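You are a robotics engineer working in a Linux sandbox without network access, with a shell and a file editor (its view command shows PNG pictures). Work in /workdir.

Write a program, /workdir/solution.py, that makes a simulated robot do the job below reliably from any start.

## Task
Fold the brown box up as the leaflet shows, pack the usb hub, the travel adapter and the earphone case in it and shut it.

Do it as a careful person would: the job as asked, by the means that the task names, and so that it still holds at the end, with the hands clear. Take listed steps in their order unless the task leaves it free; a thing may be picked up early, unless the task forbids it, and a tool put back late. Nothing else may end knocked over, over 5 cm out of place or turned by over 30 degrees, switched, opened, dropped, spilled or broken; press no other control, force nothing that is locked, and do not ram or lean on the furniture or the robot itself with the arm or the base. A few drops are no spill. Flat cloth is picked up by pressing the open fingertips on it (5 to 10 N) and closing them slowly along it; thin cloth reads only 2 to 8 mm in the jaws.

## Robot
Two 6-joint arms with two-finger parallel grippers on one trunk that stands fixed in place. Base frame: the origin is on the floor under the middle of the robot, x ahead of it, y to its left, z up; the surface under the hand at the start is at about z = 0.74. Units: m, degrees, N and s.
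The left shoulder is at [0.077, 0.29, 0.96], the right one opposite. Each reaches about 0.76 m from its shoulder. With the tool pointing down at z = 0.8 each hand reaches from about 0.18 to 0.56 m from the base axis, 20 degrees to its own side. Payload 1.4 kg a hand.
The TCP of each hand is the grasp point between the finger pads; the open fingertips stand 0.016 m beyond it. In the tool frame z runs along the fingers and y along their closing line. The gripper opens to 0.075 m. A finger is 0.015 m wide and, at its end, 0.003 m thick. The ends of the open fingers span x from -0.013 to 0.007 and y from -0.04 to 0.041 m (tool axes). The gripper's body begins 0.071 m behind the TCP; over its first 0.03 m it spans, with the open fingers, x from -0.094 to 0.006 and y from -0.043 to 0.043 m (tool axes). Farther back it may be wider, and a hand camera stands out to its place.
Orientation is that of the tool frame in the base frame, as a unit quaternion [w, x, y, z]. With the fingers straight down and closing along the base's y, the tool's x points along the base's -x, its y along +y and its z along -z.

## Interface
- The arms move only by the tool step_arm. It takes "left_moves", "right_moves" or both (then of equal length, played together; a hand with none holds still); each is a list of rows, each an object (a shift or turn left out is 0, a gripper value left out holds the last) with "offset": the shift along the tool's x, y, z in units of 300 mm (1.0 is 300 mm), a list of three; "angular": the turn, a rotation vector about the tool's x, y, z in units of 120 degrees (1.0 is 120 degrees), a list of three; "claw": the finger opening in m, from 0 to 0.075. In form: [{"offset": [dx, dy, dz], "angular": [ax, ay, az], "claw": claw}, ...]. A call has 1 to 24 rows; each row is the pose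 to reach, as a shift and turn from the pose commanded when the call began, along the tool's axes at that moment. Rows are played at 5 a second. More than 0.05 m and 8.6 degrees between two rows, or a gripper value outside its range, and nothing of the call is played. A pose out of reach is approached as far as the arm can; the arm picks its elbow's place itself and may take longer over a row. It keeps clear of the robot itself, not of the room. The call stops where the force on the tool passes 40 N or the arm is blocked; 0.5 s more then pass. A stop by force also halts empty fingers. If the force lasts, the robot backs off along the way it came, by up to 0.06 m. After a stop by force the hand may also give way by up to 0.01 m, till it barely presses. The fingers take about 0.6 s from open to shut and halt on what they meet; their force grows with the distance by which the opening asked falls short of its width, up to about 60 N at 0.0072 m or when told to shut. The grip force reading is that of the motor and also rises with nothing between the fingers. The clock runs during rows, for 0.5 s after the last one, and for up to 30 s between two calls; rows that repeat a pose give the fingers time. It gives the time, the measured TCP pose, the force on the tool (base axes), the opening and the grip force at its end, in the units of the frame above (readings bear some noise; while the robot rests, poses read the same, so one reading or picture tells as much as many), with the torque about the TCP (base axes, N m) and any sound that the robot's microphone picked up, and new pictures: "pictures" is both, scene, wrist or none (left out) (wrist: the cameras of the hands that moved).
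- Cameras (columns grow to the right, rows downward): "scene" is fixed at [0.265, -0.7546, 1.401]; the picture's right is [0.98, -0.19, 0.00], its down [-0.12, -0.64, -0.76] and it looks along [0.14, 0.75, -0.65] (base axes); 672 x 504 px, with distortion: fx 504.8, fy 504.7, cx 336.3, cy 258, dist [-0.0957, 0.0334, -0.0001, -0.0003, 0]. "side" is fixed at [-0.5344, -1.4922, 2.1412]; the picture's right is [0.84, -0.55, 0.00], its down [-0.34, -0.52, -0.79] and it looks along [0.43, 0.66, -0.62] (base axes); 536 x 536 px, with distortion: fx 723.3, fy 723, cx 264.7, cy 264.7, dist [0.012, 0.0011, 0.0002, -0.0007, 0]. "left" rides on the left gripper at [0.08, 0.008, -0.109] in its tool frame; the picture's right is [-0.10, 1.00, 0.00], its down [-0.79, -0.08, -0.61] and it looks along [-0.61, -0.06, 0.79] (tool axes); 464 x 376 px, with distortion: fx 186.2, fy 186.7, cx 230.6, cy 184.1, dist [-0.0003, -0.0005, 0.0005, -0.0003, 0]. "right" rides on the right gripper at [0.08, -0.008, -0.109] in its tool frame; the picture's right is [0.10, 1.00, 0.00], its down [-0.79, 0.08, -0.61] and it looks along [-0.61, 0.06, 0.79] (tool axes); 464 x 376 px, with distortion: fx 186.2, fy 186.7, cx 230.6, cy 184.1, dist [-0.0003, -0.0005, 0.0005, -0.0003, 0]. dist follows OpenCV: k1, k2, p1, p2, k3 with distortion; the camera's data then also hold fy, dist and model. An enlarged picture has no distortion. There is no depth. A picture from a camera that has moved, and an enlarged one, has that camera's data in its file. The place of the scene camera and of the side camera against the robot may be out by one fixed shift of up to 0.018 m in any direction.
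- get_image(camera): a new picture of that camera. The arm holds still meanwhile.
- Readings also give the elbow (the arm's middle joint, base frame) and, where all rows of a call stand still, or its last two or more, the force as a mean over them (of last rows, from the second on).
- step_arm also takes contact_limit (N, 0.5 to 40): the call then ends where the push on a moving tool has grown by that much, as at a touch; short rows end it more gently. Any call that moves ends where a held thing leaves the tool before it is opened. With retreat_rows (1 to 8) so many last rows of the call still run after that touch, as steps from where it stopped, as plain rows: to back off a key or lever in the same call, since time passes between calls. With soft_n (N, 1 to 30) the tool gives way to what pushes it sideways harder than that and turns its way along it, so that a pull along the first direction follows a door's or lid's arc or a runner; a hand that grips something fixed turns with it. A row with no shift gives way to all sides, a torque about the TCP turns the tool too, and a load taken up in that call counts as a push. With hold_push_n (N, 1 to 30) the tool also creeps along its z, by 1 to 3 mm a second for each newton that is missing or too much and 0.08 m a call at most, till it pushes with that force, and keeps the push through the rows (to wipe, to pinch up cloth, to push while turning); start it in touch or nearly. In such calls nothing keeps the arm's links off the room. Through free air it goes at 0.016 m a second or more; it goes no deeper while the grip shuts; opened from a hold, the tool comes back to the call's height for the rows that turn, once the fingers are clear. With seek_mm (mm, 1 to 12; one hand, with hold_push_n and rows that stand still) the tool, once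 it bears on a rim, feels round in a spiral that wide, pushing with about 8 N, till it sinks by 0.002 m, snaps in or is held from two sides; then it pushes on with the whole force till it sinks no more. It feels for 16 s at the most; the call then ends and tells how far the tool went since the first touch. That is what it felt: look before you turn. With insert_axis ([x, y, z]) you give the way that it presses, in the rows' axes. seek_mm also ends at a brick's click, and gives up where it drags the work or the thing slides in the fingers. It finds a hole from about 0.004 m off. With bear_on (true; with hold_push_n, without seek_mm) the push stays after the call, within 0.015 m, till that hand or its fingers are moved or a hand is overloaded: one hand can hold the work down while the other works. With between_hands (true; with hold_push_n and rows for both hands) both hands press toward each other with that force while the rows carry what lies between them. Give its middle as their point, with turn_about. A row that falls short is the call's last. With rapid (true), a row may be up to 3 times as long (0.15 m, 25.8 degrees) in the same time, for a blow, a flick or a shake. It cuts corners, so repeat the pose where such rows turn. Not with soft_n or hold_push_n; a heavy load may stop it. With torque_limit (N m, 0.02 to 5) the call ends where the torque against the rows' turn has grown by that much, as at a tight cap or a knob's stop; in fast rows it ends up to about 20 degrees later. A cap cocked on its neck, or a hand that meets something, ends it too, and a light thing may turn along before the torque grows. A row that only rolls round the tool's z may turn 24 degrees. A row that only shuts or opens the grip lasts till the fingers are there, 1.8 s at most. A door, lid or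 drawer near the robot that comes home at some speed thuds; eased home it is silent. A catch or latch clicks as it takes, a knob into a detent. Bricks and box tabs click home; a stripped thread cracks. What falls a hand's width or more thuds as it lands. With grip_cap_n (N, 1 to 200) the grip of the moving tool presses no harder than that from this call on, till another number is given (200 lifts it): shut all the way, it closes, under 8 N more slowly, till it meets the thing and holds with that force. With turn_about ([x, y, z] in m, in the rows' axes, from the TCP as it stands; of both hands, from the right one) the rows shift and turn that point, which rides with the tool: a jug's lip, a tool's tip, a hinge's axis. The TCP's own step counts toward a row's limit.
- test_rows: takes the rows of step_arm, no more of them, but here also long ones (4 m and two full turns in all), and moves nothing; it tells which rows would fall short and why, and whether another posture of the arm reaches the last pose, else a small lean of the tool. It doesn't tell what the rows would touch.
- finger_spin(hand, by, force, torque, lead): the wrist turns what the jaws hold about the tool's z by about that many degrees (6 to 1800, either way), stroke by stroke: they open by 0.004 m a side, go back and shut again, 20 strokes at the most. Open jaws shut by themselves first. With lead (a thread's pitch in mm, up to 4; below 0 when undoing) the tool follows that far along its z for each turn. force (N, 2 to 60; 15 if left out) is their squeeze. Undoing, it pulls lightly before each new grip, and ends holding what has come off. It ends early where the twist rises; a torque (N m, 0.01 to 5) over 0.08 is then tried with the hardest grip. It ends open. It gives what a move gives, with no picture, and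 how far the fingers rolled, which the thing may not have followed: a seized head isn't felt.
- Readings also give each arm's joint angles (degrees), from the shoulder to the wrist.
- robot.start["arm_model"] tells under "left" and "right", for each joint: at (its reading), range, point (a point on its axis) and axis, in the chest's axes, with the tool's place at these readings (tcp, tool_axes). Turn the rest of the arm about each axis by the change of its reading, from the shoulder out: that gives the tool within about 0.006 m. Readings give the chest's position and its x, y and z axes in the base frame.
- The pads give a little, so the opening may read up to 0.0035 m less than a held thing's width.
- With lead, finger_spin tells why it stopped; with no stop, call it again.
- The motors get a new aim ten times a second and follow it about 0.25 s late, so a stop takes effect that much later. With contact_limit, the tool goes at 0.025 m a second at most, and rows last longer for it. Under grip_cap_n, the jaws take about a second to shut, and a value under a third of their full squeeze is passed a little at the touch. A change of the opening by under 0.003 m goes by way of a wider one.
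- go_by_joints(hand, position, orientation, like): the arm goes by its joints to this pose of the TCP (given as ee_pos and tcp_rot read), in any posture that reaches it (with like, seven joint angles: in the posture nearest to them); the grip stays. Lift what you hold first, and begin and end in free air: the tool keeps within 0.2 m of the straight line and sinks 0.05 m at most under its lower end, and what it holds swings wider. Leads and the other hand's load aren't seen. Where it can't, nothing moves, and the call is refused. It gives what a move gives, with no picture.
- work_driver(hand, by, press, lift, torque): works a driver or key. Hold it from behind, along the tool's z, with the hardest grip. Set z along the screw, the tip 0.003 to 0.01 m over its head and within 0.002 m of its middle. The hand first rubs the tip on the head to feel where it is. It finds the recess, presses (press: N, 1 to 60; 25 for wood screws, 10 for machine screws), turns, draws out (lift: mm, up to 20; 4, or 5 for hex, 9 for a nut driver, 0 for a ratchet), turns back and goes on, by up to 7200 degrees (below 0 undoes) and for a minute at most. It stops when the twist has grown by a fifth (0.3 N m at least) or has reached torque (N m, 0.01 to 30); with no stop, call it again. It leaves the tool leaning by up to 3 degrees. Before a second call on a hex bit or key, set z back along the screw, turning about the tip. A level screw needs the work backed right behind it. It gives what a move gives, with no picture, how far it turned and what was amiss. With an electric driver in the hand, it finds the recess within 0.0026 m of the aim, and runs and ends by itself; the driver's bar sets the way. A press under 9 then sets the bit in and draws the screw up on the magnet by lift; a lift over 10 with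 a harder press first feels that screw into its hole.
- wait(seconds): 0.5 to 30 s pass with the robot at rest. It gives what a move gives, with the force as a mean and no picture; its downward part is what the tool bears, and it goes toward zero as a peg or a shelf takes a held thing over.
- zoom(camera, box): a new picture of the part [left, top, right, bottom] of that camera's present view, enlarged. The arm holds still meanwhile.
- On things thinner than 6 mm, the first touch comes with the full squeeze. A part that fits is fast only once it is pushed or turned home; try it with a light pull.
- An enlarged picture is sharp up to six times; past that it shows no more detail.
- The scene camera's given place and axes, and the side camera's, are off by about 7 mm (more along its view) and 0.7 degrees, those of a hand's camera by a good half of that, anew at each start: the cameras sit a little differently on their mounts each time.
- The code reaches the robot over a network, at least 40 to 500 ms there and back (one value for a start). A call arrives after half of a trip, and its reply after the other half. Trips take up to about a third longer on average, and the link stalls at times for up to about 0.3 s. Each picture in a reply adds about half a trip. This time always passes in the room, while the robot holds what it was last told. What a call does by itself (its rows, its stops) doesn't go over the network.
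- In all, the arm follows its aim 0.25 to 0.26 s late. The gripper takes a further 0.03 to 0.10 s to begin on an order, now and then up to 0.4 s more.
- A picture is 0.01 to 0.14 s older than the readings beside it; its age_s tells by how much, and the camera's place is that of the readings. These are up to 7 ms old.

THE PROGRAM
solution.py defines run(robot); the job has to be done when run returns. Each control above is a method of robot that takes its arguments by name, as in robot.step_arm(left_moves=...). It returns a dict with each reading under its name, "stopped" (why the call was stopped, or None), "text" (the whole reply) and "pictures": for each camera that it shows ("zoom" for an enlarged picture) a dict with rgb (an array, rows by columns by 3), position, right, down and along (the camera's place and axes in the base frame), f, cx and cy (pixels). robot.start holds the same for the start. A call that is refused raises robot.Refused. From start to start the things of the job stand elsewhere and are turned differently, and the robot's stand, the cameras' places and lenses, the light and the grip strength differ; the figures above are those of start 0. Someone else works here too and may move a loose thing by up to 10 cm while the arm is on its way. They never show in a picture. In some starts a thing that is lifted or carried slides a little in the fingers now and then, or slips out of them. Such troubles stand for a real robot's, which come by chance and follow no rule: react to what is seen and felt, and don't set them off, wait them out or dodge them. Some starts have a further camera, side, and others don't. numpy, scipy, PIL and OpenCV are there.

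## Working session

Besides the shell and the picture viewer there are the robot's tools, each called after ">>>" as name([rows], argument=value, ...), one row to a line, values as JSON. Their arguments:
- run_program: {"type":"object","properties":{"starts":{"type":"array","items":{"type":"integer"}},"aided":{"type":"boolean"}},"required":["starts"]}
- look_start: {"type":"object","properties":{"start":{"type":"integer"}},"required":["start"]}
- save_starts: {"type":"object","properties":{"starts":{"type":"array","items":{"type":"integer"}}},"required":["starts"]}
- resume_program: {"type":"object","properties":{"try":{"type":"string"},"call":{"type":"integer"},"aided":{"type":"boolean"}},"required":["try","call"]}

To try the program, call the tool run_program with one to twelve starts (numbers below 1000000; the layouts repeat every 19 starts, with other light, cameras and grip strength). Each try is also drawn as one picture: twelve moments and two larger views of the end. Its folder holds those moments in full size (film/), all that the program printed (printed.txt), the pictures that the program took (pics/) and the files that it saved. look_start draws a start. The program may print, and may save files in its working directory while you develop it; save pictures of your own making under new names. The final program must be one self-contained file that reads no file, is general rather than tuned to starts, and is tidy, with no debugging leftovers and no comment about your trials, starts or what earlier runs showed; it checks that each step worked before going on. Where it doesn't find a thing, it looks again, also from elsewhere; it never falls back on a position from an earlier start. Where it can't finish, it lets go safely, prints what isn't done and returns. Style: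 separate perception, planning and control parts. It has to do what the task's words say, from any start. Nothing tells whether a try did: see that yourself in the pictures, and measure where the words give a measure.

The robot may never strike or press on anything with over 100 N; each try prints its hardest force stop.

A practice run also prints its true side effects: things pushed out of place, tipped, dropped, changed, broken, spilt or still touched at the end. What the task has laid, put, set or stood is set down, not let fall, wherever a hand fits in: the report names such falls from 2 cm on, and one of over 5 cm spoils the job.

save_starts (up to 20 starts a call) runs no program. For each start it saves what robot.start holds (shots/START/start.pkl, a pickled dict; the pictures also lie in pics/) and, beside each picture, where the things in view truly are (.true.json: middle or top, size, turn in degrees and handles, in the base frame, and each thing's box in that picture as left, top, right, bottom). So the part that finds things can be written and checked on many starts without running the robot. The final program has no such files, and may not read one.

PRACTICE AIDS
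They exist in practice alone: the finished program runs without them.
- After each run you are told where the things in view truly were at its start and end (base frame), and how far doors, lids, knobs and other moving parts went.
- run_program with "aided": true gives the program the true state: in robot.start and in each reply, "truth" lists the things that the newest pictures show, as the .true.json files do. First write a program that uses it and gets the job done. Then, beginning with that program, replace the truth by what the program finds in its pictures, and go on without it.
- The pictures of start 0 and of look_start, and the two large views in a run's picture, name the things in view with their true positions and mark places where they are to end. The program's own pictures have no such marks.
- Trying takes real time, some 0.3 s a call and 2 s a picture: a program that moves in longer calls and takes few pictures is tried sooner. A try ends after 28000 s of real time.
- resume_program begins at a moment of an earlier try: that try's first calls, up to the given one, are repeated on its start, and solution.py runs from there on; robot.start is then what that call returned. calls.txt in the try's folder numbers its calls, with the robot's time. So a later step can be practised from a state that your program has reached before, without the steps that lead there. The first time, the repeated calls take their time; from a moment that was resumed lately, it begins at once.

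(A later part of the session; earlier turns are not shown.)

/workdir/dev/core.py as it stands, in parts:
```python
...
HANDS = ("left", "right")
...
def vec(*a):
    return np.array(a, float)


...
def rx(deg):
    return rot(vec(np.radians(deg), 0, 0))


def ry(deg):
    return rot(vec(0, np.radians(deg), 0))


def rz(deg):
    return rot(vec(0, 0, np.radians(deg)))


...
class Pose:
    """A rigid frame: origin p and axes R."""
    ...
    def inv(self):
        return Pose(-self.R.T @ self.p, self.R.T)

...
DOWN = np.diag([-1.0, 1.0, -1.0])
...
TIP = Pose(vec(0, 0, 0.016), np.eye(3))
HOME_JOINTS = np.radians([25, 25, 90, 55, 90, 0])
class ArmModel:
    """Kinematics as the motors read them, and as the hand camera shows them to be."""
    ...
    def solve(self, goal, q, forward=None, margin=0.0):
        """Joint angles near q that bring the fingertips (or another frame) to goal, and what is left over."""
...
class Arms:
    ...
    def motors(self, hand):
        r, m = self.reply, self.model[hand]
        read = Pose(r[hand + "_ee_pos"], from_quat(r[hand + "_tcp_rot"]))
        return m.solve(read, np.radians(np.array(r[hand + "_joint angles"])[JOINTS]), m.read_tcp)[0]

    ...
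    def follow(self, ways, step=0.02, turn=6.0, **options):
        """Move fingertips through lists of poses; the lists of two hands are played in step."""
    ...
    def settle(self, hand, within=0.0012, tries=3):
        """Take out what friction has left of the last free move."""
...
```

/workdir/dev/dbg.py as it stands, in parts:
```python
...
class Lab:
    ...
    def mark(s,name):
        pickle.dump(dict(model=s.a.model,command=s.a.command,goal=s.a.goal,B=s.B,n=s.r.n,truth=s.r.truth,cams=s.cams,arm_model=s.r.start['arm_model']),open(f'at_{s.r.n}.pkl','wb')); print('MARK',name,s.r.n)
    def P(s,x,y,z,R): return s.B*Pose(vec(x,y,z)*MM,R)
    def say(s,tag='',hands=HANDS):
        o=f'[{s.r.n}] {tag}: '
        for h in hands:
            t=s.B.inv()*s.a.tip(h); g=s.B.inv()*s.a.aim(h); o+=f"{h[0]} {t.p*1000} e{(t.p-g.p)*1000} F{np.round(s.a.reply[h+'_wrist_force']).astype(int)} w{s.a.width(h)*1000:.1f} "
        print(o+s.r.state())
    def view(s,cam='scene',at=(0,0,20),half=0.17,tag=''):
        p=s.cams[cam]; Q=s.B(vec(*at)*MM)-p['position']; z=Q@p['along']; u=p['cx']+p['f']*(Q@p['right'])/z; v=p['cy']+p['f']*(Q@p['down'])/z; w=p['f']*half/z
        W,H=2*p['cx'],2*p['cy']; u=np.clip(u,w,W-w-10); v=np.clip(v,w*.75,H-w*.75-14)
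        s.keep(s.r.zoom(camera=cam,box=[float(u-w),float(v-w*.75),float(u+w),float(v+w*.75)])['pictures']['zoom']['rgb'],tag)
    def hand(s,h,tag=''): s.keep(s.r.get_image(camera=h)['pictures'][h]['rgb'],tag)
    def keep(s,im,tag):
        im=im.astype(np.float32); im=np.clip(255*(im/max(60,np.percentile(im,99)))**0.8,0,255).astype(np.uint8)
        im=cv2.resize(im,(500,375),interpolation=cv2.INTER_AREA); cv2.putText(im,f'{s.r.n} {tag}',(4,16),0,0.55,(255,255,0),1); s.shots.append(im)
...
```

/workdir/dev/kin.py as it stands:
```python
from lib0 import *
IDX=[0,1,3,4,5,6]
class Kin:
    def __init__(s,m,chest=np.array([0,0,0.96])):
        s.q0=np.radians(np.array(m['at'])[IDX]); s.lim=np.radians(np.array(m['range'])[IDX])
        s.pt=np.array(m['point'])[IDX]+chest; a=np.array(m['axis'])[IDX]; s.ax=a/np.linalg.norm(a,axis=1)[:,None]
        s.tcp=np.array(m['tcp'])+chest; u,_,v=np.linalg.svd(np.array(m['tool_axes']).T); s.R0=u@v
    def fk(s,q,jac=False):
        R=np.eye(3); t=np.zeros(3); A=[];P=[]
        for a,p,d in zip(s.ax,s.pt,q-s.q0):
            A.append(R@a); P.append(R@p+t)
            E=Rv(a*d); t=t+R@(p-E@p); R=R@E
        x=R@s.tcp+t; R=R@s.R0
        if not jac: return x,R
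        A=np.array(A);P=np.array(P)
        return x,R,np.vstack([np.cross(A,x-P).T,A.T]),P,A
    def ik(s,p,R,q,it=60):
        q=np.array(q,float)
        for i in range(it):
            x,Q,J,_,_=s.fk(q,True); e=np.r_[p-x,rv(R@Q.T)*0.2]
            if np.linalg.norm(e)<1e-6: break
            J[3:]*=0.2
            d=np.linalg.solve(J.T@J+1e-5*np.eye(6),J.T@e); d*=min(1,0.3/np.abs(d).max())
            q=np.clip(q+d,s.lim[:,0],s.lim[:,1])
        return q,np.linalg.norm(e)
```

>>> run_program(starts=[0], aided=true)

```text
start 0: the program ran to its end; ended at 2 s after 2 calls; force stops 0; side effects: none; picture: runs/008_start0/film.png
truly, at the start (base frame, m): brown box middle [0.357, -0.037, 0.741], turned 174.0 degrees; usb hub middle [0.577, 0.141, 0.749], turned -31.0 degrees; brown box inside top [0.357, -0.039, 0.743], turned 174.0 degrees; travel adapter middle [0.551, -0.027, 0.754], turned 99.0 degrees; earphone case middle [0.551, -0.166, 0.752], turned 84.0 degrees; brown box right front ear middle [0.262, 0.085, 0.741], turned to -0.0 degrees (shut 90.0, open 0.0); brown box back wall middle [0.346, -0.149, 0.741], turned to -0.0 degrees (shut 90.0, open 0.0); brown box inner wall middle [0.374, 0.131, 0.741], turned to -0.0 degrees (shut 90.0, open 0.0); brown box wall top middle [0.371, 0.103, 0.741], turned to -0.0 degrees (shut 90.0, open 0.0); brown box right back ear middle [0.239, -0.138, 0.741], turned to 0.0 degrees (shut 90.0, open 0.0); brown box front wall middle [0.368, 0.074, 0.741], turned to -0.0 degrees (shut 90.0, open 0.0); brown box lid middle [0.335, -0.256, 0.741], turned to 0.0 degrees (shut 90.0, open 0.0); brown box right lid wing middle [0.238, -0.249, 0.741], turned to 0.0 degrees (shut 90.0, open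 0.0); brown box right side middle [0.25, -0.027, 0.741], turned to -0.0 degrees (shut 90.0, open 0.0); brown box left back ear middle [0.452, -0.159, 0.741], turned to 0.0 degrees (shut 90.0, open 0.0); brown box left lid wing middle [0.431, -0.269, 0.741], turned to 0.0 degrees (shut 90.0, open 0.0)
truly, at the end (base frame, m): brown box middle [0.357, -0.037, 0.741], turned 174.0 degrees; usb hub middle [0.577, 0.141, 0.749], turned -31.0 degrees; brown box inside top [0.357, -0.039, 0.743], turned 174.0 degrees; travel adapter middle [0.551, -0.027, 0.754], turned 99.0 degrees; earphone case middle [0.551, -0.166, 0.752], turned 84.0 degrees; brown box right front ear middle [0.262, 0.085, 0.741], turned to -0.0 degrees (shut 90.0, open 0.0); brown box back wall middle [0.346, -0.149, 0.741], turned to -0.0 degrees (shut 90.0, open 0.0); brown box inner wall middle [0.374, 0.131, 0.741], turned to -0.0 degrees (shut 90.0, open 0.0); brown box wall top middle [0.371, 0.103, 0.741], turned to -0.0 degrees (shut 90.0, open 0.0); brown box right back ear middle [0.239, -0.138, 0.741], turned to 0.0 degrees (shut 90.0, open 0.0); brown box front wall middle [0.368, 0.074, 0.741], turned to -0.0 degrees (shut 90.0, open 0.0); brown box lid middle [0.335, -0.256, 0.741], turned to 0.0 degrees (shut 90.0, open 0.0); brown box right lid wing middle [0.238, -0.249, 0.741], turned to 0.0 degrees (shut 90.0, open 0.0); brown box right side middle [0.25, -0.027, 0.741], turned to -0.0 degrees (shut 90.0, open 0.0); brown box left back ear middle [0.452, -0.159, 0.741], turned to 0.0 degrees (shut 90.0, open 0.0); brown box left lid wing middle [0.431, -0.269, 0.741], turned to 0.0 degrees (shut 90.0, open 0.0)
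truly, parts that move: brown box right front ear turns from 90 (shut) to 0 (open) degrees: -0 at the start, -0 to -0 on the way, -0 at the end; brown box back wall turns from 90 (shut) to 0 (open) degrees: -0 at the start, -0 to -0 on the way, -0 at the end; brown box inner wall turns from 90 (shut) to 0 (open) degrees: -0 at the start, -0 to -0 on the way, -0 at the end; brown box wall top turns from 90 (shut) to 0 (open) degrees: -0 at the start, -0 to -0 on the way, -0 at the end; brown box right back ear turns from 90 (shut) to 0 (open) degrees: 0 at the start, 0 to 0 on the way, 0 at the end; brown box front wall turns from 90 (shut) to 0 (open) degrees: -0 at the start, -0 to -0 on the way, -0 at the end; brown box lid turns from 90 (shut) to 0 (open) degrees: 0 at the start, 0 to 0 on the way, 0 at the end; brown box right lid wing turns from 90 (shut) to 0 (open) degrees: 0 at the start, 0 to 0 on the way, 0 at the end
Traceback (most recent call last):
  File "/workdir/dev/dbg.py", line 63, in run
    try: f(robot,box)
         ~^^^^^^^^^^^
  File "/workdir/dev/exp.py", line 7, in run
    a.follow({'right':P(0,-60,60,RH),'left':P(120,90,120,rz(45)@DOWN)},claw={'left':0,'right':0})
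    ~~~~~~~~^^^^^^^^^^^^^^^^^^^^^^^^^^^^^^^^^^^^^^^^^^^^^^^^^^^^^^^^^^^^^^^^^^^^^^^^^^^^^^^^^^^^^
  File "/workdir/dev/core.py", line 277, in follow
    raise Trouble("a pose is out of the %s arm's reach (%d, %s, %s)" % (h, i, miss, np.degrees(q)))
core.Trouble: a pose is out of the left arm's reach (0, 0.004241372062685375, [26.5 61.2 32.9 85.1 88.9 62. ])
```

```bash
cd /workdir/dev; cat > reach.py <<'EOF'
from dbg import *
s=pickle.load(open('/workdir/shots/0/start.pkl','rb'))
M={h:ArmModel(s['arm_model'][h],vec(0,0,.96)) for h in HANDS}
def ik(h,p,R):
    m=M[h]; q,e=m.solve(Pose(p,R)*TIP.inv(),HOME_JOINTS,m.read_tcp)
    return np.degrees(q),e,np.degrees(min((q-m.limits[:,0]).min(),(m.limits[:,1]-q).min()))
if __name__=='__main__':
  for name,R in (('down',DOWN),('rz90',rz(90)@DOWN),('rz-90',rz(-90)@DOWN),('rx-30 rz90',rx(-30)@rz(90)@DOWN),('rx-30 rz-90',rx(-30)@rz(-90)@DOWN),('ry20 rx-30 rz-90',ry(20)@rx(-30)@rz(-90)@DOWN)):
    print(name)
    for z in (0.74,0.82):
      for y in (0.15,0.05,-0.05):
        print('  z',z,'y',y,' '.join(('%3d'%r[2] if r[1]<1e-3 else '  -') for r in (ik('left',vec(x,y,z),R) for x in np.arange(0.16,0.62,0.04))))
EOF
python3 reach.py
```

```text
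down
  z 0.74 y 0.15  24  31  39  48  58  53  47  41  32  18   -   -
  z 0.74 y 0.05  44  50  57  55  50  45  39  31  17   -   -   -
  z 0.74 y -0.05  50  50  47  43  38  31  21   -   -   -   -   -
  z 0.82 y 0.15  31  38  45  44  42  38  33  27  19   -   -   -
  z 0.82 y 0.05  45  44  42  39  36  31  26  17   -   -   -   -
  z 0.82 y -0.05  38  36  33  29  25  18   5   -   -   -   -   -
rz90
  z 0.74 y 0.15   -   -   -   2   5   8  10  12  13  15  16   -
  z 0.74 y 0.05   -   -   -   -   -   -   -   -   1   3   -   -
  z 0.74 y -0.05   -   -   -   -   -   -   -   -   -   -   -   -
  z 0.82 y 0.15   -   -   -   2   5   8  10  12  13  15  10   -
  z 0.82 y 0.05   -   -   -   -   -   -   -   -   1   3   -   -
  z 0.82 y -0.05   -   -   -   -   -   -   -   -   -   -   -   -
rz-90
  z 0.74 y 0.15  27  32  38  45  54  56  51  45  38  29   8   -
  z 0.74 y 0.05  50  54  57  54  51  46  41  34  24   -   -   -
  z 0.74 y -0.05  48  46  44  40  36  30  21   -   -   -   -   -
  z 0.82 y 0.15  34  38  44  45  43  40  36  31  25  15   -   -
  z 0.82 y 0.05  44  43  41  39  36  32  27  21  10   -   -   -
  z 0.82 y -0.05  34  33  30  27  23  17   4   -   -   -   -   -
rx-30 rz90
  z 0.74 y 0.15   -   7  16  21  22  23  23  24  24  25  25   -
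  z 0.74 y 0.05   -   -   -   -   0   3   5   7   9  11  12   -
  z 0.74 y -0.05   -   -   -   -   -   -   -   -   -   -   0   -
  z 0.82 y 0.15   3  11  19  21  22  23  23  24  24  25  25   -
  z 0.82 y 0.05   -   -   -   -   0   3   5   7   9  11  12   -
  z 0.82 y -0.05   -   -   -   -   -   -   -   -   -   -   1   -
rx-30 rz-90
  z 0.74 y 0.15   2  10  19  28  37  47  46  44  42  41  35   -
  z 0.74 y 0.05  19  24  31  39  47  57  61  58  56  46  33   -
  z 0.74 y -0.05  41  45  51  57  65  67  65  60  51  34   -   -
  z 0.82 y 0.15  13  19  26  34  43  48  46  44  40  32  21   -
  z 0.82 y 0.05  26  31  37  44  52  61  56  50  43  33  16   -
  z 0.82 y -0.05  46  50  55  62  64  59  54  47  38  11   -   -
ry20 rx-30 rz-90
  z 0.74 y 0.15  19  29  38  49  47  43  35  26  15   -   -   -
  z 0.74 y 0.05  31  39  48  52  52  48  39  29  13   -   -   -
  z 0.74 y -0.05  50  56  54  54  53  47  36  20   -   -   -   -
  z 0.82 y 0.15  26  34  43  39  34  28  22  14   2   -   -   -
  z 0.82 y 0.05  36  44  52  47  41  34  26  16   -   -   -   -
  z 0.82 y -0.05  54  56  54  50  42  34  24   -   -   -   -   -
```

```bash
cd /workdir/dev; cat > exp.py <<'EOF'
from dbg import *
@guarded
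def run(robot,keep):
    L=Lab(robot,0); keep.append(L); a=L.a; P=L.P
    RH=rx(20)@rz(100)@DOWN
    RS=rx(-10)@rz(-90)@DOWN
    a.follow({'right':P(-50,-70,60,RH),'left':P(100,70,70,RS)},claw={'left':0,'right':0})
    a.follow({'right':P(-50,-70,15,RH),'left':P(142,50,15,RS)}); a.settle('left'); a.settle('right'); L.say('above')
    a.follow({'right':P(-50,-70,-8,RH),'left':P(142,50,-2,RS)},step=0.005); L.view(); L.say('down')
    L.mark('down')
    for x in (136,131,127):
        a.follow({'left':P(x,50,-2,RS)},step=0.003,touching=['left']); L.say('push')
    L.hand('left'); L.view()
    for ang in (5,10,20,30,45,60):
        t=np.radians(ang); r=47
        a.follow({'left':P(81.5+r*np.cos(t),50,r*np.sin(t),RS)},step=0.003,touching=['left']); L.say(f'lift {ang}')
        if ang in (20,60): L.hand('left'); L.view()
    L.say()
EOF
```

```text
(no output)
```

>>> run_program(starts=[0], aided=true)

```text
start 0: the program ran to its end; ended at 13 s after 9 calls; force stops 0; side effects: kit box front is still touched; picture: runs/009_start0/film.png
truly, at the start (base frame, m): brown box middle [0.357, -0.037, 0.741], turned 174.0 degrees; usb hub middle [0.577, 0.141, 0.749], turned -31.0 degrees; brown box inside top [0.357, -0.039, 0.743], turned 174.0 degrees; travel adapter middle [0.551, -0.027, 0.754], turned 99.0 degrees; earphone case middle [0.551, -0.166, 0.752], turned 84.0 degrees; brown box right front ear middle [0.262, 0.085, 0.741], turned to -0.0 degrees (shut 90.0, open 0.0); brown box back wall middle [0.346, -0.149, 0.741], turned to -0.0 degrees (shut 90.0, open 0.0); brown box inner wall middle [0.374, 0.131, 0.741], turned to -0.0 degrees (shut 90.0, open 0.0); brown box wall top middle [0.371, 0.103, 0.741], turned to -0.0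 degrees (shut 90.0, open 0.0); brown box right back ear middle [0.239, -0.138, 0.741], turned to 0.0 degrees (shut 90.0, open 0.0); brown box front wall middle [0.368, 0.074, 0.741], turned to -0.0 degrees (shut 90.0, open 0.0); brown box lid middle [0.335, -0.256, 0.741], turned to 0.0 degrees (shut 90.0, open 0.0); brown box right lid wing middle [0.238, -0.249, 0.741], turned to 0.0 degrees (shut 90.0, open 0.0); brown box right side middle [0.25, -0.027, 0.741], turned to -0.0 degrees (shut 90.0, open 0.0); brown box left back ear middle [0.452, -0.159, 0.741], turned to 0.0 degrees (shut 90.0, open 0.0); brown box left lid wing middle [0.431, -0.269, 0.741], turned to 0.0 degrees (shut 90.0, open 0.0)
truly, at the end (base frame, m): brown box middle [0.337, -0.028, 0.742], turned 180.0 degrees; usb hub middle [0.577, 0.141, 0.749], turned -31.0 degrees; brown box inside top [0.337, -0.029, 0.743], turned 180.0 degrees; travel adapter middle [0.551, -0.027, 0.754], turned 99.0 degrees; earphone case middle [0.551, -0.166, 0.752], turned 84.0 degrees; brown box left front ear middle [0.445, 0.084, 0.742], turned to 0.3 degrees (shut 90.0, open 0.0); brown box back wall middle [0.336, -0.14, 0.742], turned to -0.0 degrees (shut 90.0, open 0.0); brown box front wall middle [0.338, 0.085, 0.741], turned to -0.0 degrees (shut 90.0, open 0.0); brown box right back ear middle [0.229, -0.139, 0.742], turned to 0.0 degrees (shut 90.0, open 0.0); brown box wall top middle [0.338, 0.113, 0.742], turned to 0.1 degrees (shut 90.0, open 0.0); brown box left side middle [0.444, -0.028, 0.742], turned to 0.3 degrees (shut 90.0, open 0.0); brown box inner wall middle [0.338, 0.142, 0.742], turned to 0.1 degrees (shut 90.0, open 0.0); brown box right side middle [0.23, -0.027, 0.742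], turned to 0.0 degrees (shut 90.0, open 0.0); brown box lid middle [0.336, -0.247, 0.741], turned to 0.0 degrees (shut 90.0, open 0.0); brown box left back ear middle [0.443, -0.14, 0.742], turned to 0.0 degrees (shut 90.0, open 0.0); brown box right lid wing middle [0.239, -0.25, 0.742], turned to 0.0 degrees (shut 90.0, open 0.0)
truly, parts that move: brown box right front ear turns from 90 (shut) to 0 (open) degrees: -0 at the start, -0 to -0 on the way, -0 at the end; brown box back wall turns from 90 (shut) to 0 (open) degrees: -0 at the start, -0.1 to -0 on the way, -0 at the end; brown box inner wall turns from 90 (shut) to 0 (open) degrees: -0 at the start, -0 to 0.1 on the way, 0.1 at the end; brown box wall top turns from 90 (shut) to 0 (open) degrees: -0 at the start, -0 to 0.1 on the way, 0.1 at the end; brown box right back ear turns from 90 (shut) to 0 (open) degrees: 0 at the start, 0 to 0 on the way, 0 at the end; brown box front wall turns from 90 (shut) to 0 (open) degrees: -0 at the start, -0 to 0.1 on the way, -0 at the end; brown box lid turns from 90 (shut) to 0 (open) degrees: 0 at the start, 0 to 0 on the way, 0 at the end; brown box right lid wing turns from 90 (shut) to 0 (open) degrees: 0 at the start, 0 to 0 on the way, 0 at the end
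[8] above: l [ 46.4 105.3   3.6] e[-94.5  54.8 -11. ] F[ 1 -1  2] w0.0 r [-49.6 -69.6  14. ] e[ 0.4  0.5 -1. ] F[-2  0  0] w0.0 box [0.337, -0.028, 0.742] 0 tilt 0 
ev/core.py", line 279, in follow
    self.play({h: p[1:] for h, p in paths.items()}, **options)
    ~~~~~~~~~^^^^^^^^^^^^^^^^^^^^^^^^^^^^^^^^^^^^^^^^^^^^^^^^^
  File "/workdir/dev/core.py", line 256, in play
    stopped = self.take(self.robot.step_arm(**moves, **options))["stopped"]
                        ~~~~~~~~~~~~~~~~~~~^^^^^^^^^^^^^^^^^^^^
  File "/workdir/dev/dbg.py", line 17, in f
    r=getattr(s._r,k)(**a); s.n+=1; s.note(r); return r
    return self._answer()
           ~~~~~~~~~~~~^^
Refused: row 2 steps farther than a row can; nothing moved
```

View /workdir/pics/last.png

```text
The path /workdir/pics/last.png does not exist. Please provide a valid path.
```

```bash
cd /workdir; head -c 1500 runs/009_start0/printed.txt; cat runs/009_start0/calls.txt; ls runs/009_start0/film
```

```text
[8] above: l [ 46.4 105.3   3.6] e[-94.5  54.8 -11. ] F[ 1 -1  2] w0.0 r [-49.6 -69.6  14. ] e[ 0.4  0.5 -1. ] F[-2  0  0] w0.0 box [0.337, -0.028, 0.742] 0 tilt 0 
ev/core.py", line 279, in follow
    self.play({h: p[1:] for h, p in paths.items()}, **options)
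    ~~~~~~~~~^^^^^^^^^^^^^^^^^^^^^^^^^^^^^^^^^^^^^^^^^^^^^^^^^
  File "/workdir/dev/core.py", line 256, in play
    stopped = self.take(self.robot.step_arm(**moves, **options))["stopped"]
                        ~~~~~~~~~~~~~~~~~~~^^^^^^^^^^^^^^^^^^^^
  File "/workdir/dev/dbg.py", line 17, in f
    r=getattr(s._r,k)(**a); s.n+=1; s.note(r); return r
    return self._answer()
           ~~~~~~~~~~~~^^
Refused: row 2 steps farther than a row can; nothing moved

1 0.8 s go_by_joints
2 1.6 s go_by_joints
3 6.1 s step_arm
4 8.0 s step_arm
5 9.2 s step_arm
6 10.5 s step_arm
7 11.8 s step_arm
8 13.0 s step_arm
00_0s.png
01_0s.png
02_6s.png
03_6s.png
04_6s.png
05_6s.png
06_12s.png
07_12s.png
08_12s.png
09_12s.png
10_13s.png
11_13s.png
```

View /workdir/runs/009_start0/film.png

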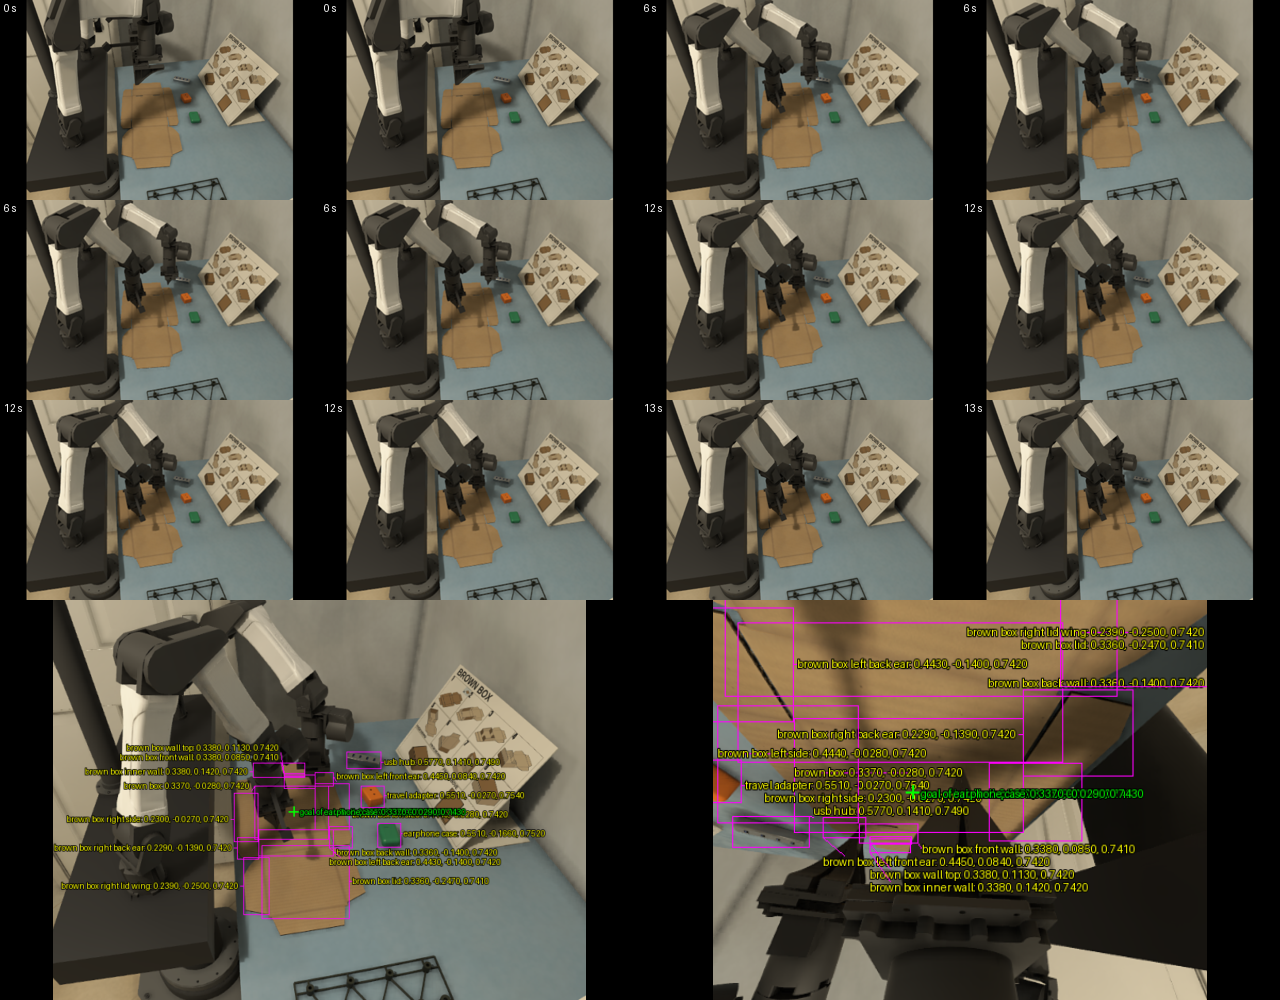

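```bash
cd /workdir/dev; python3 - <<'EOF'
from ctl import *
np.set_printoptions(precision=1)
log=pickle.load(open('../runs/007_start4/log.pkl','rb'))
for i,(t,c,r) in enumerate(log):
    q=np.array(r['left_joint angles'])[IDX]
    if np.abs(q-np.degrees(c['left'][0])).max()>4:
        for t,c,r in log[i-1:i+2]: print(np.degrees(c['left'][0]),r['left_joint angles'],r['left_wrist_force'],r['left_torque'],r['left_ee_pos'],r['clock'])
        print(log[i][2]['text'])
EOF
cat > exp.py <<'EOF'
from dbg import *
@guarded
def run(robot,keep):
    L=Lab(robot,0); keep.append(L); a=L.a; P=L.P
    RH=rx(20)@rz(100)@DOWN
    RS=rx(-10)@rz(-90)@DOWN
    def pr():
        L.say(); print(np.degrees(a.command['left']),np.degrees(a.motors('left')),a.reply['left_joint angles'])
    a.follow({'right':P(-50,-70,60,RH),'left':P(100,70,70,RS)},claw={'left':0,'right':0}); pr()
    a.follow({'right':P(-50,-70,15,RH),'left':P(142,50,15,RS)}); pr(); print(a.reply['text'])
    a.settle('left',tries=1); pr()
    a.settle('left',tries=1); pr()
EOF
```

```text
[ 22.1  35.6 100.3  16.9  72.7  83.3] [22.4, 37.9, 0.0, 99.4, 17.9, 73.6, 82.6] [2.2, -1.1, -0.6] [0.08, 0.08, 0.05] [0.4698, 0.0346, 0.8253] 71.1
[35.  68.7 32.  83.4 83.6 24.4] [34.6, 66.6, 0.0, 34.5, 72.7, 82.7, 25.2] [-3.4, 2.9, -1.4] [-0.22, -0.25, -0.02] [0.4491, -0.0169, 0.8369] 75.7
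[ 21.3  22.5 101.2  46.4  85.7  -4.8] [21.6, 24.3, 0.0, 100.8, 47.0, 84.8, -3.9] [2.7, -1.4, -0.4] [0.02, 0.01, 0.03] [0.3836, 0.1588, 0.8654] 80.7
clock: 75.7
left_ee_pos: [0.4491, -0.0169, 0.8369]
left_tcp_rot: [0.015, 0.085, 0.993, -0.082]
left_wrist_force: [-3.4, 2.9, -1.4]
left_mean force: [-4.39, 3.06, -1.21]
left_torque: [-0.22, -0.25, -0.02]
left_width: 0.075
left_gripper_force: 0.0
left_joint angles: [34.6, 66.6, 0.0, 34.5, 72.7, 82.7, 25.2]
left_elbow: [0.276, 0.1512, 1.0651]
right_ee_pos: [0.332, -0.4042, 0.97]
right_tcp_rot: [-0.005, 0.003, 1.0, -0.004]
right_wrist_force: [-1.1, 0.5, -0.3]
right_mean force: [-0.43, 0.08, -0.43]
right_torque: [0.0, -0.05, -0.03]
right_width: 0.075
right_gripper_force: 0.2
right_joint angles: [-18.0, 13.7, 0.0, 91.6, 75.2, 90.6, -17.6]
right_elbow: [0.1389, -0.325, 1.216]
left joints allow a turn about the tool's z of: [140.0, -90.0]
chest position: [-0.0002, 0.0001, 0.9599]
chest axes: [[1.0, 0.0, 0.0], [0.0, 1.0, 0.0], [0.0, 0.0, 1.0]]
```

>>> run_program(starts=[0], aided=true)

```text
start 0: the program ran to its end; ended at 11 s after 6 calls; force stops 0; side effects: kit box left side is still touched; picture: runs/010_start0/film.png
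truly, at the start (base frame, m): brown box middle [0.357, -0.037, 0.741], turned 174.0 degrees; usb hub middle [0.577, 0.141, 0.749], turned -31.0 degrees; brown box inside top [0.357, -0.039, 0.743], turned 174.0 degrees; travel adapter middle [0.551, -0.027, 0.754], turned 99.0 degrees; earphone case middle [0.551, -0.166, 0.752], turned 84.0 degrees; brown box right front ear middle [0.262, 0.085, 0.741], turned to -0.0 degrees (shut 90.0, open 0.0); brown box back wall middle [0.346, -0.149, 0.741], turned to -0.0 degrees (shut 90.0, open 0.0); brown box inner wall middle [0.374, 0.131, 0.741], turned to -0.0 degrees (shut 90.0, open 0.0); brown box wall top middle [0.371, 0.103, 0.741], turned to -0.0 degrees (shut 90.0, open 0.0); brown box right back ear middle [0.239, -0.138, 0.741], turned to 0.0 degrees (shut 90.0, open 0.0); brown box front wall middle [0.368, 0.074, 0.741], turned to -0.0 degrees (shut 90.0, open 0.0); brown box lid middle [0.335, -0.256, 0.741], turned to 0.0 degrees (shut 90.0, open 0.0); brown box right lid wing middle [0.238, -0.249, 0.741], turned to 0.0 degrees (shut 90.0, open 0.0); brown box right side middle [0.25, -0.027, 0.741], turned to -0.0 degrees (shut 90.0, open 0.0); brown box left back ear middle [0.452, -0.159, 0.741], turned to 0.0 degrees (shut 90.0, open 0.0); brown box left lid wing middle [0.431, -0.269, 0.741], turned to 0.0 degrees (shut 90.0, open 0.0)
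truly, at the end (base frame, m): brown box middle [0.353, -0.036, 0.742], turned 175.0 degrees; usb hub middle [0.577, 0.141, 0.749], turned -31.0 degrees; brown box inside top [0.352, -0.038, 0.743], turned 175.0 degrees; travel adapter middle [0.551, -0.027, 0.754], turned 99.0 degrees; earphone case middle [0.551, -0.166, 0.752], turned 84.0 degrees; brown box left front ear middle [0.469, 0.067, 0.742], turned to 1.2 degrees (shut 90.0, open 0.0); brown box left side middle [0.459, -0.045, 0.741], turned to -0.0 degrees (shut 90.0, open 0.0); brown box back wall middle [0.343, -0.148, 0.742], turned to -0.0 degrees (shut 90.0, open 0.0); brown box right back ear middle [0.237, -0.138, 0.742], turned to -0.0 degrees (shut 90.0, open 0.0); brown box right side middle [0.246, -0.027, 0.742], turned to 0.0 degrees (shut 90.0, open 0.0); brown box front wall middle [0.362, 0.076, 0.742], turned to 0.1 degrees (shut 90.0, open 0.0); brown box wall top middle [0.364, 0.105, 0.742], turned to -0.0 degrees (shut 90.0, open 0.0); brown box lid middle [0.334, -0.254, 0.742], turned to 0.0 degrees (shut 90.0, open 0.0); brown box right lid wing middle [0.238, -0.25, 0.742], turned to 0.0 degrees (shut 90.0, open 0.0); brown box left back ear middle [0.45, -0.156, 0.742], turned to 0.0 degrees (shut 90.0, open 0.0); brown box inner wall middle [0.367, 0.133, 0.742], turned to -0.0 degrees (shut 90.0, open 0.0)
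truly, parts that move: brown box right front ear turns from 90 (shut) to 0 (open) degrees: -0 at the start, -0 to -0 on the way, -0 at the end; brown box back wall turns from 90 (shut) to 0 (open) degrees: -0 at the start, -0.1 to -0 on the way, -0 at the end; brown box inner wall turns from 90 (shut) to 0 (open) degrees: -0 at the start, -0 to -0 on the way, -0 at the end; brown box wall top turns from 90 (shut) to 0 (open) degrees: -0 at the start, -0 to -0 on the way, -0 at the end; brown box right back ear turns from 90 (shut) to 0 (open) degrees: 0 at the start, 0 to 0 on the way, -0 at the end; brown box front wall turns from 90 (shut) to 0 (open) degrees: -0 at the start, -0 to 0.1 on the way, 0.1 at the end; brown box lid turns from 90 (shut) to 0 (open) degrees: 0 at the start, 0 to 0.1 on the way, 0 at the end; brown box right lid wing turns from 90 (shut) to 0 (open) degrees: 0 at the start, 0 to 0 on the way, 0 at the end
[3] : l [99.3 69.9 71.2] e[-0.7 -0.1  1.2] F[-4  2  0] w0.0 r [-52.6 -73.1  58.8] e[-2.6 -3.1 -1.2] F[0 0 2] w0.0 box [0.357, -0.037, 0.741] -6 tilt 0 
[ 36.1  57.4  54.1  64.8  78.9 -61.4] [ 35.7  55.7  55.9  63.2  80.1 -60.1] [35.7, 55.7, 0.0, 55.9, 63.1, 80.1, -60.1]
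[4] : l [141.6  49.6  19.5] e[ 0.7 -1.   4.8] F[-1  2  1] w0.0 r [-52.4 -71.9  13.6] e[-2.4 -1.9 -1.4] F[-1  1  2] w0.0 box [0.357, -0.037, 0.741] -6 tilt 0 
[ 34.6  86.5   9.1  80.7  78.9 -61.6] [ 35.1  80.5  18.7  75.2  79.9 -61. ] [35.0, 80.3, 0.0, 19.2, 74.9, 79.8, -60.9]
clock: 8.2
left_ee_pos: [0.5025, 0.0002, 0.7779]
left_tcp_rot: [0.067, 0.742, 0.662, -0.075]
left_wrist_force: [-1.2, 2.0, 1.0]
left_torque: [0.01, -0.07, 0.0]
left_width: 0.0
left_gripper_force: 42.6
left_joint angles: [35.0, 80.3, 0.0, 19.2, 74.9, 79.8, -60.9]
left_elbow: [0.2891, 0.1389, 1.0042]
right_ee_pos: [0.2932, -0.0994, 0.7728]
right_tcp_rot: [-0.151, 0.736, -0.649, -0.122]
right_wrist_force: [-0.6, 0.8, 1.6]
right_torque: [-0.02, 0.02, -0.04]
right_width: 0.0
right_gripper_force: 45.8
right_joint angles: [38.4, 19.3, 0.0, 135.0, 10.7, 73.3, -56.5]
right_elbow: [0.144, -0.2331, 1.2089]
left joints allow a turn about the tool's z of: [50.0, 0.0]
right joints allow a turn about the tool's z of: [190.0, -60.0]
chest position: [-0.0001, 0.0001, 0.96]
chest axes: [[1.0, 0.0, 0.0], [0.0, 1.0, 0.0], [0.0, 0.0, 1.0]]
[5] : l [131.   56.    2.9] e[-10.    5.4 -11.7] F[ 3 -2  4] w0.0 r [-52.5 -71.7  13.5] e[-2.5 -1.7 -1.5] F[-1  0  0] w0.0 box [0.357, -0.037, 0.742] -6 tilt 0 Lfe=1
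[ 34.6  91.2   0.5  84.9  78.9 -59.7] [ 35.   78.8  26.1  72.1  79.9 -60.6] [35.0, 78.9, 0.0, 25.9, 72.2, 79.8, -60.5]
[6] : l [121.5  61.1   3.7] e[-19.5  10.5 -10.9] F[ 4 -3  1] w0.0 r [-52.7 -71.8  13.4] e[-2.7 -1.8 -1.6] F[0 0 1] w0.0 box [0.353, -0.036, 0.742] -5 tilt 0 Lfe=1
[ 34.6  97.6 -15.4  92.3  78.9 -59.7] [ 35.   70.7  42.2  63.4  79.8 -60.4] [35.0, 70.7, 0.0, 42.4, 63.3, 79.8, -60.4]
```

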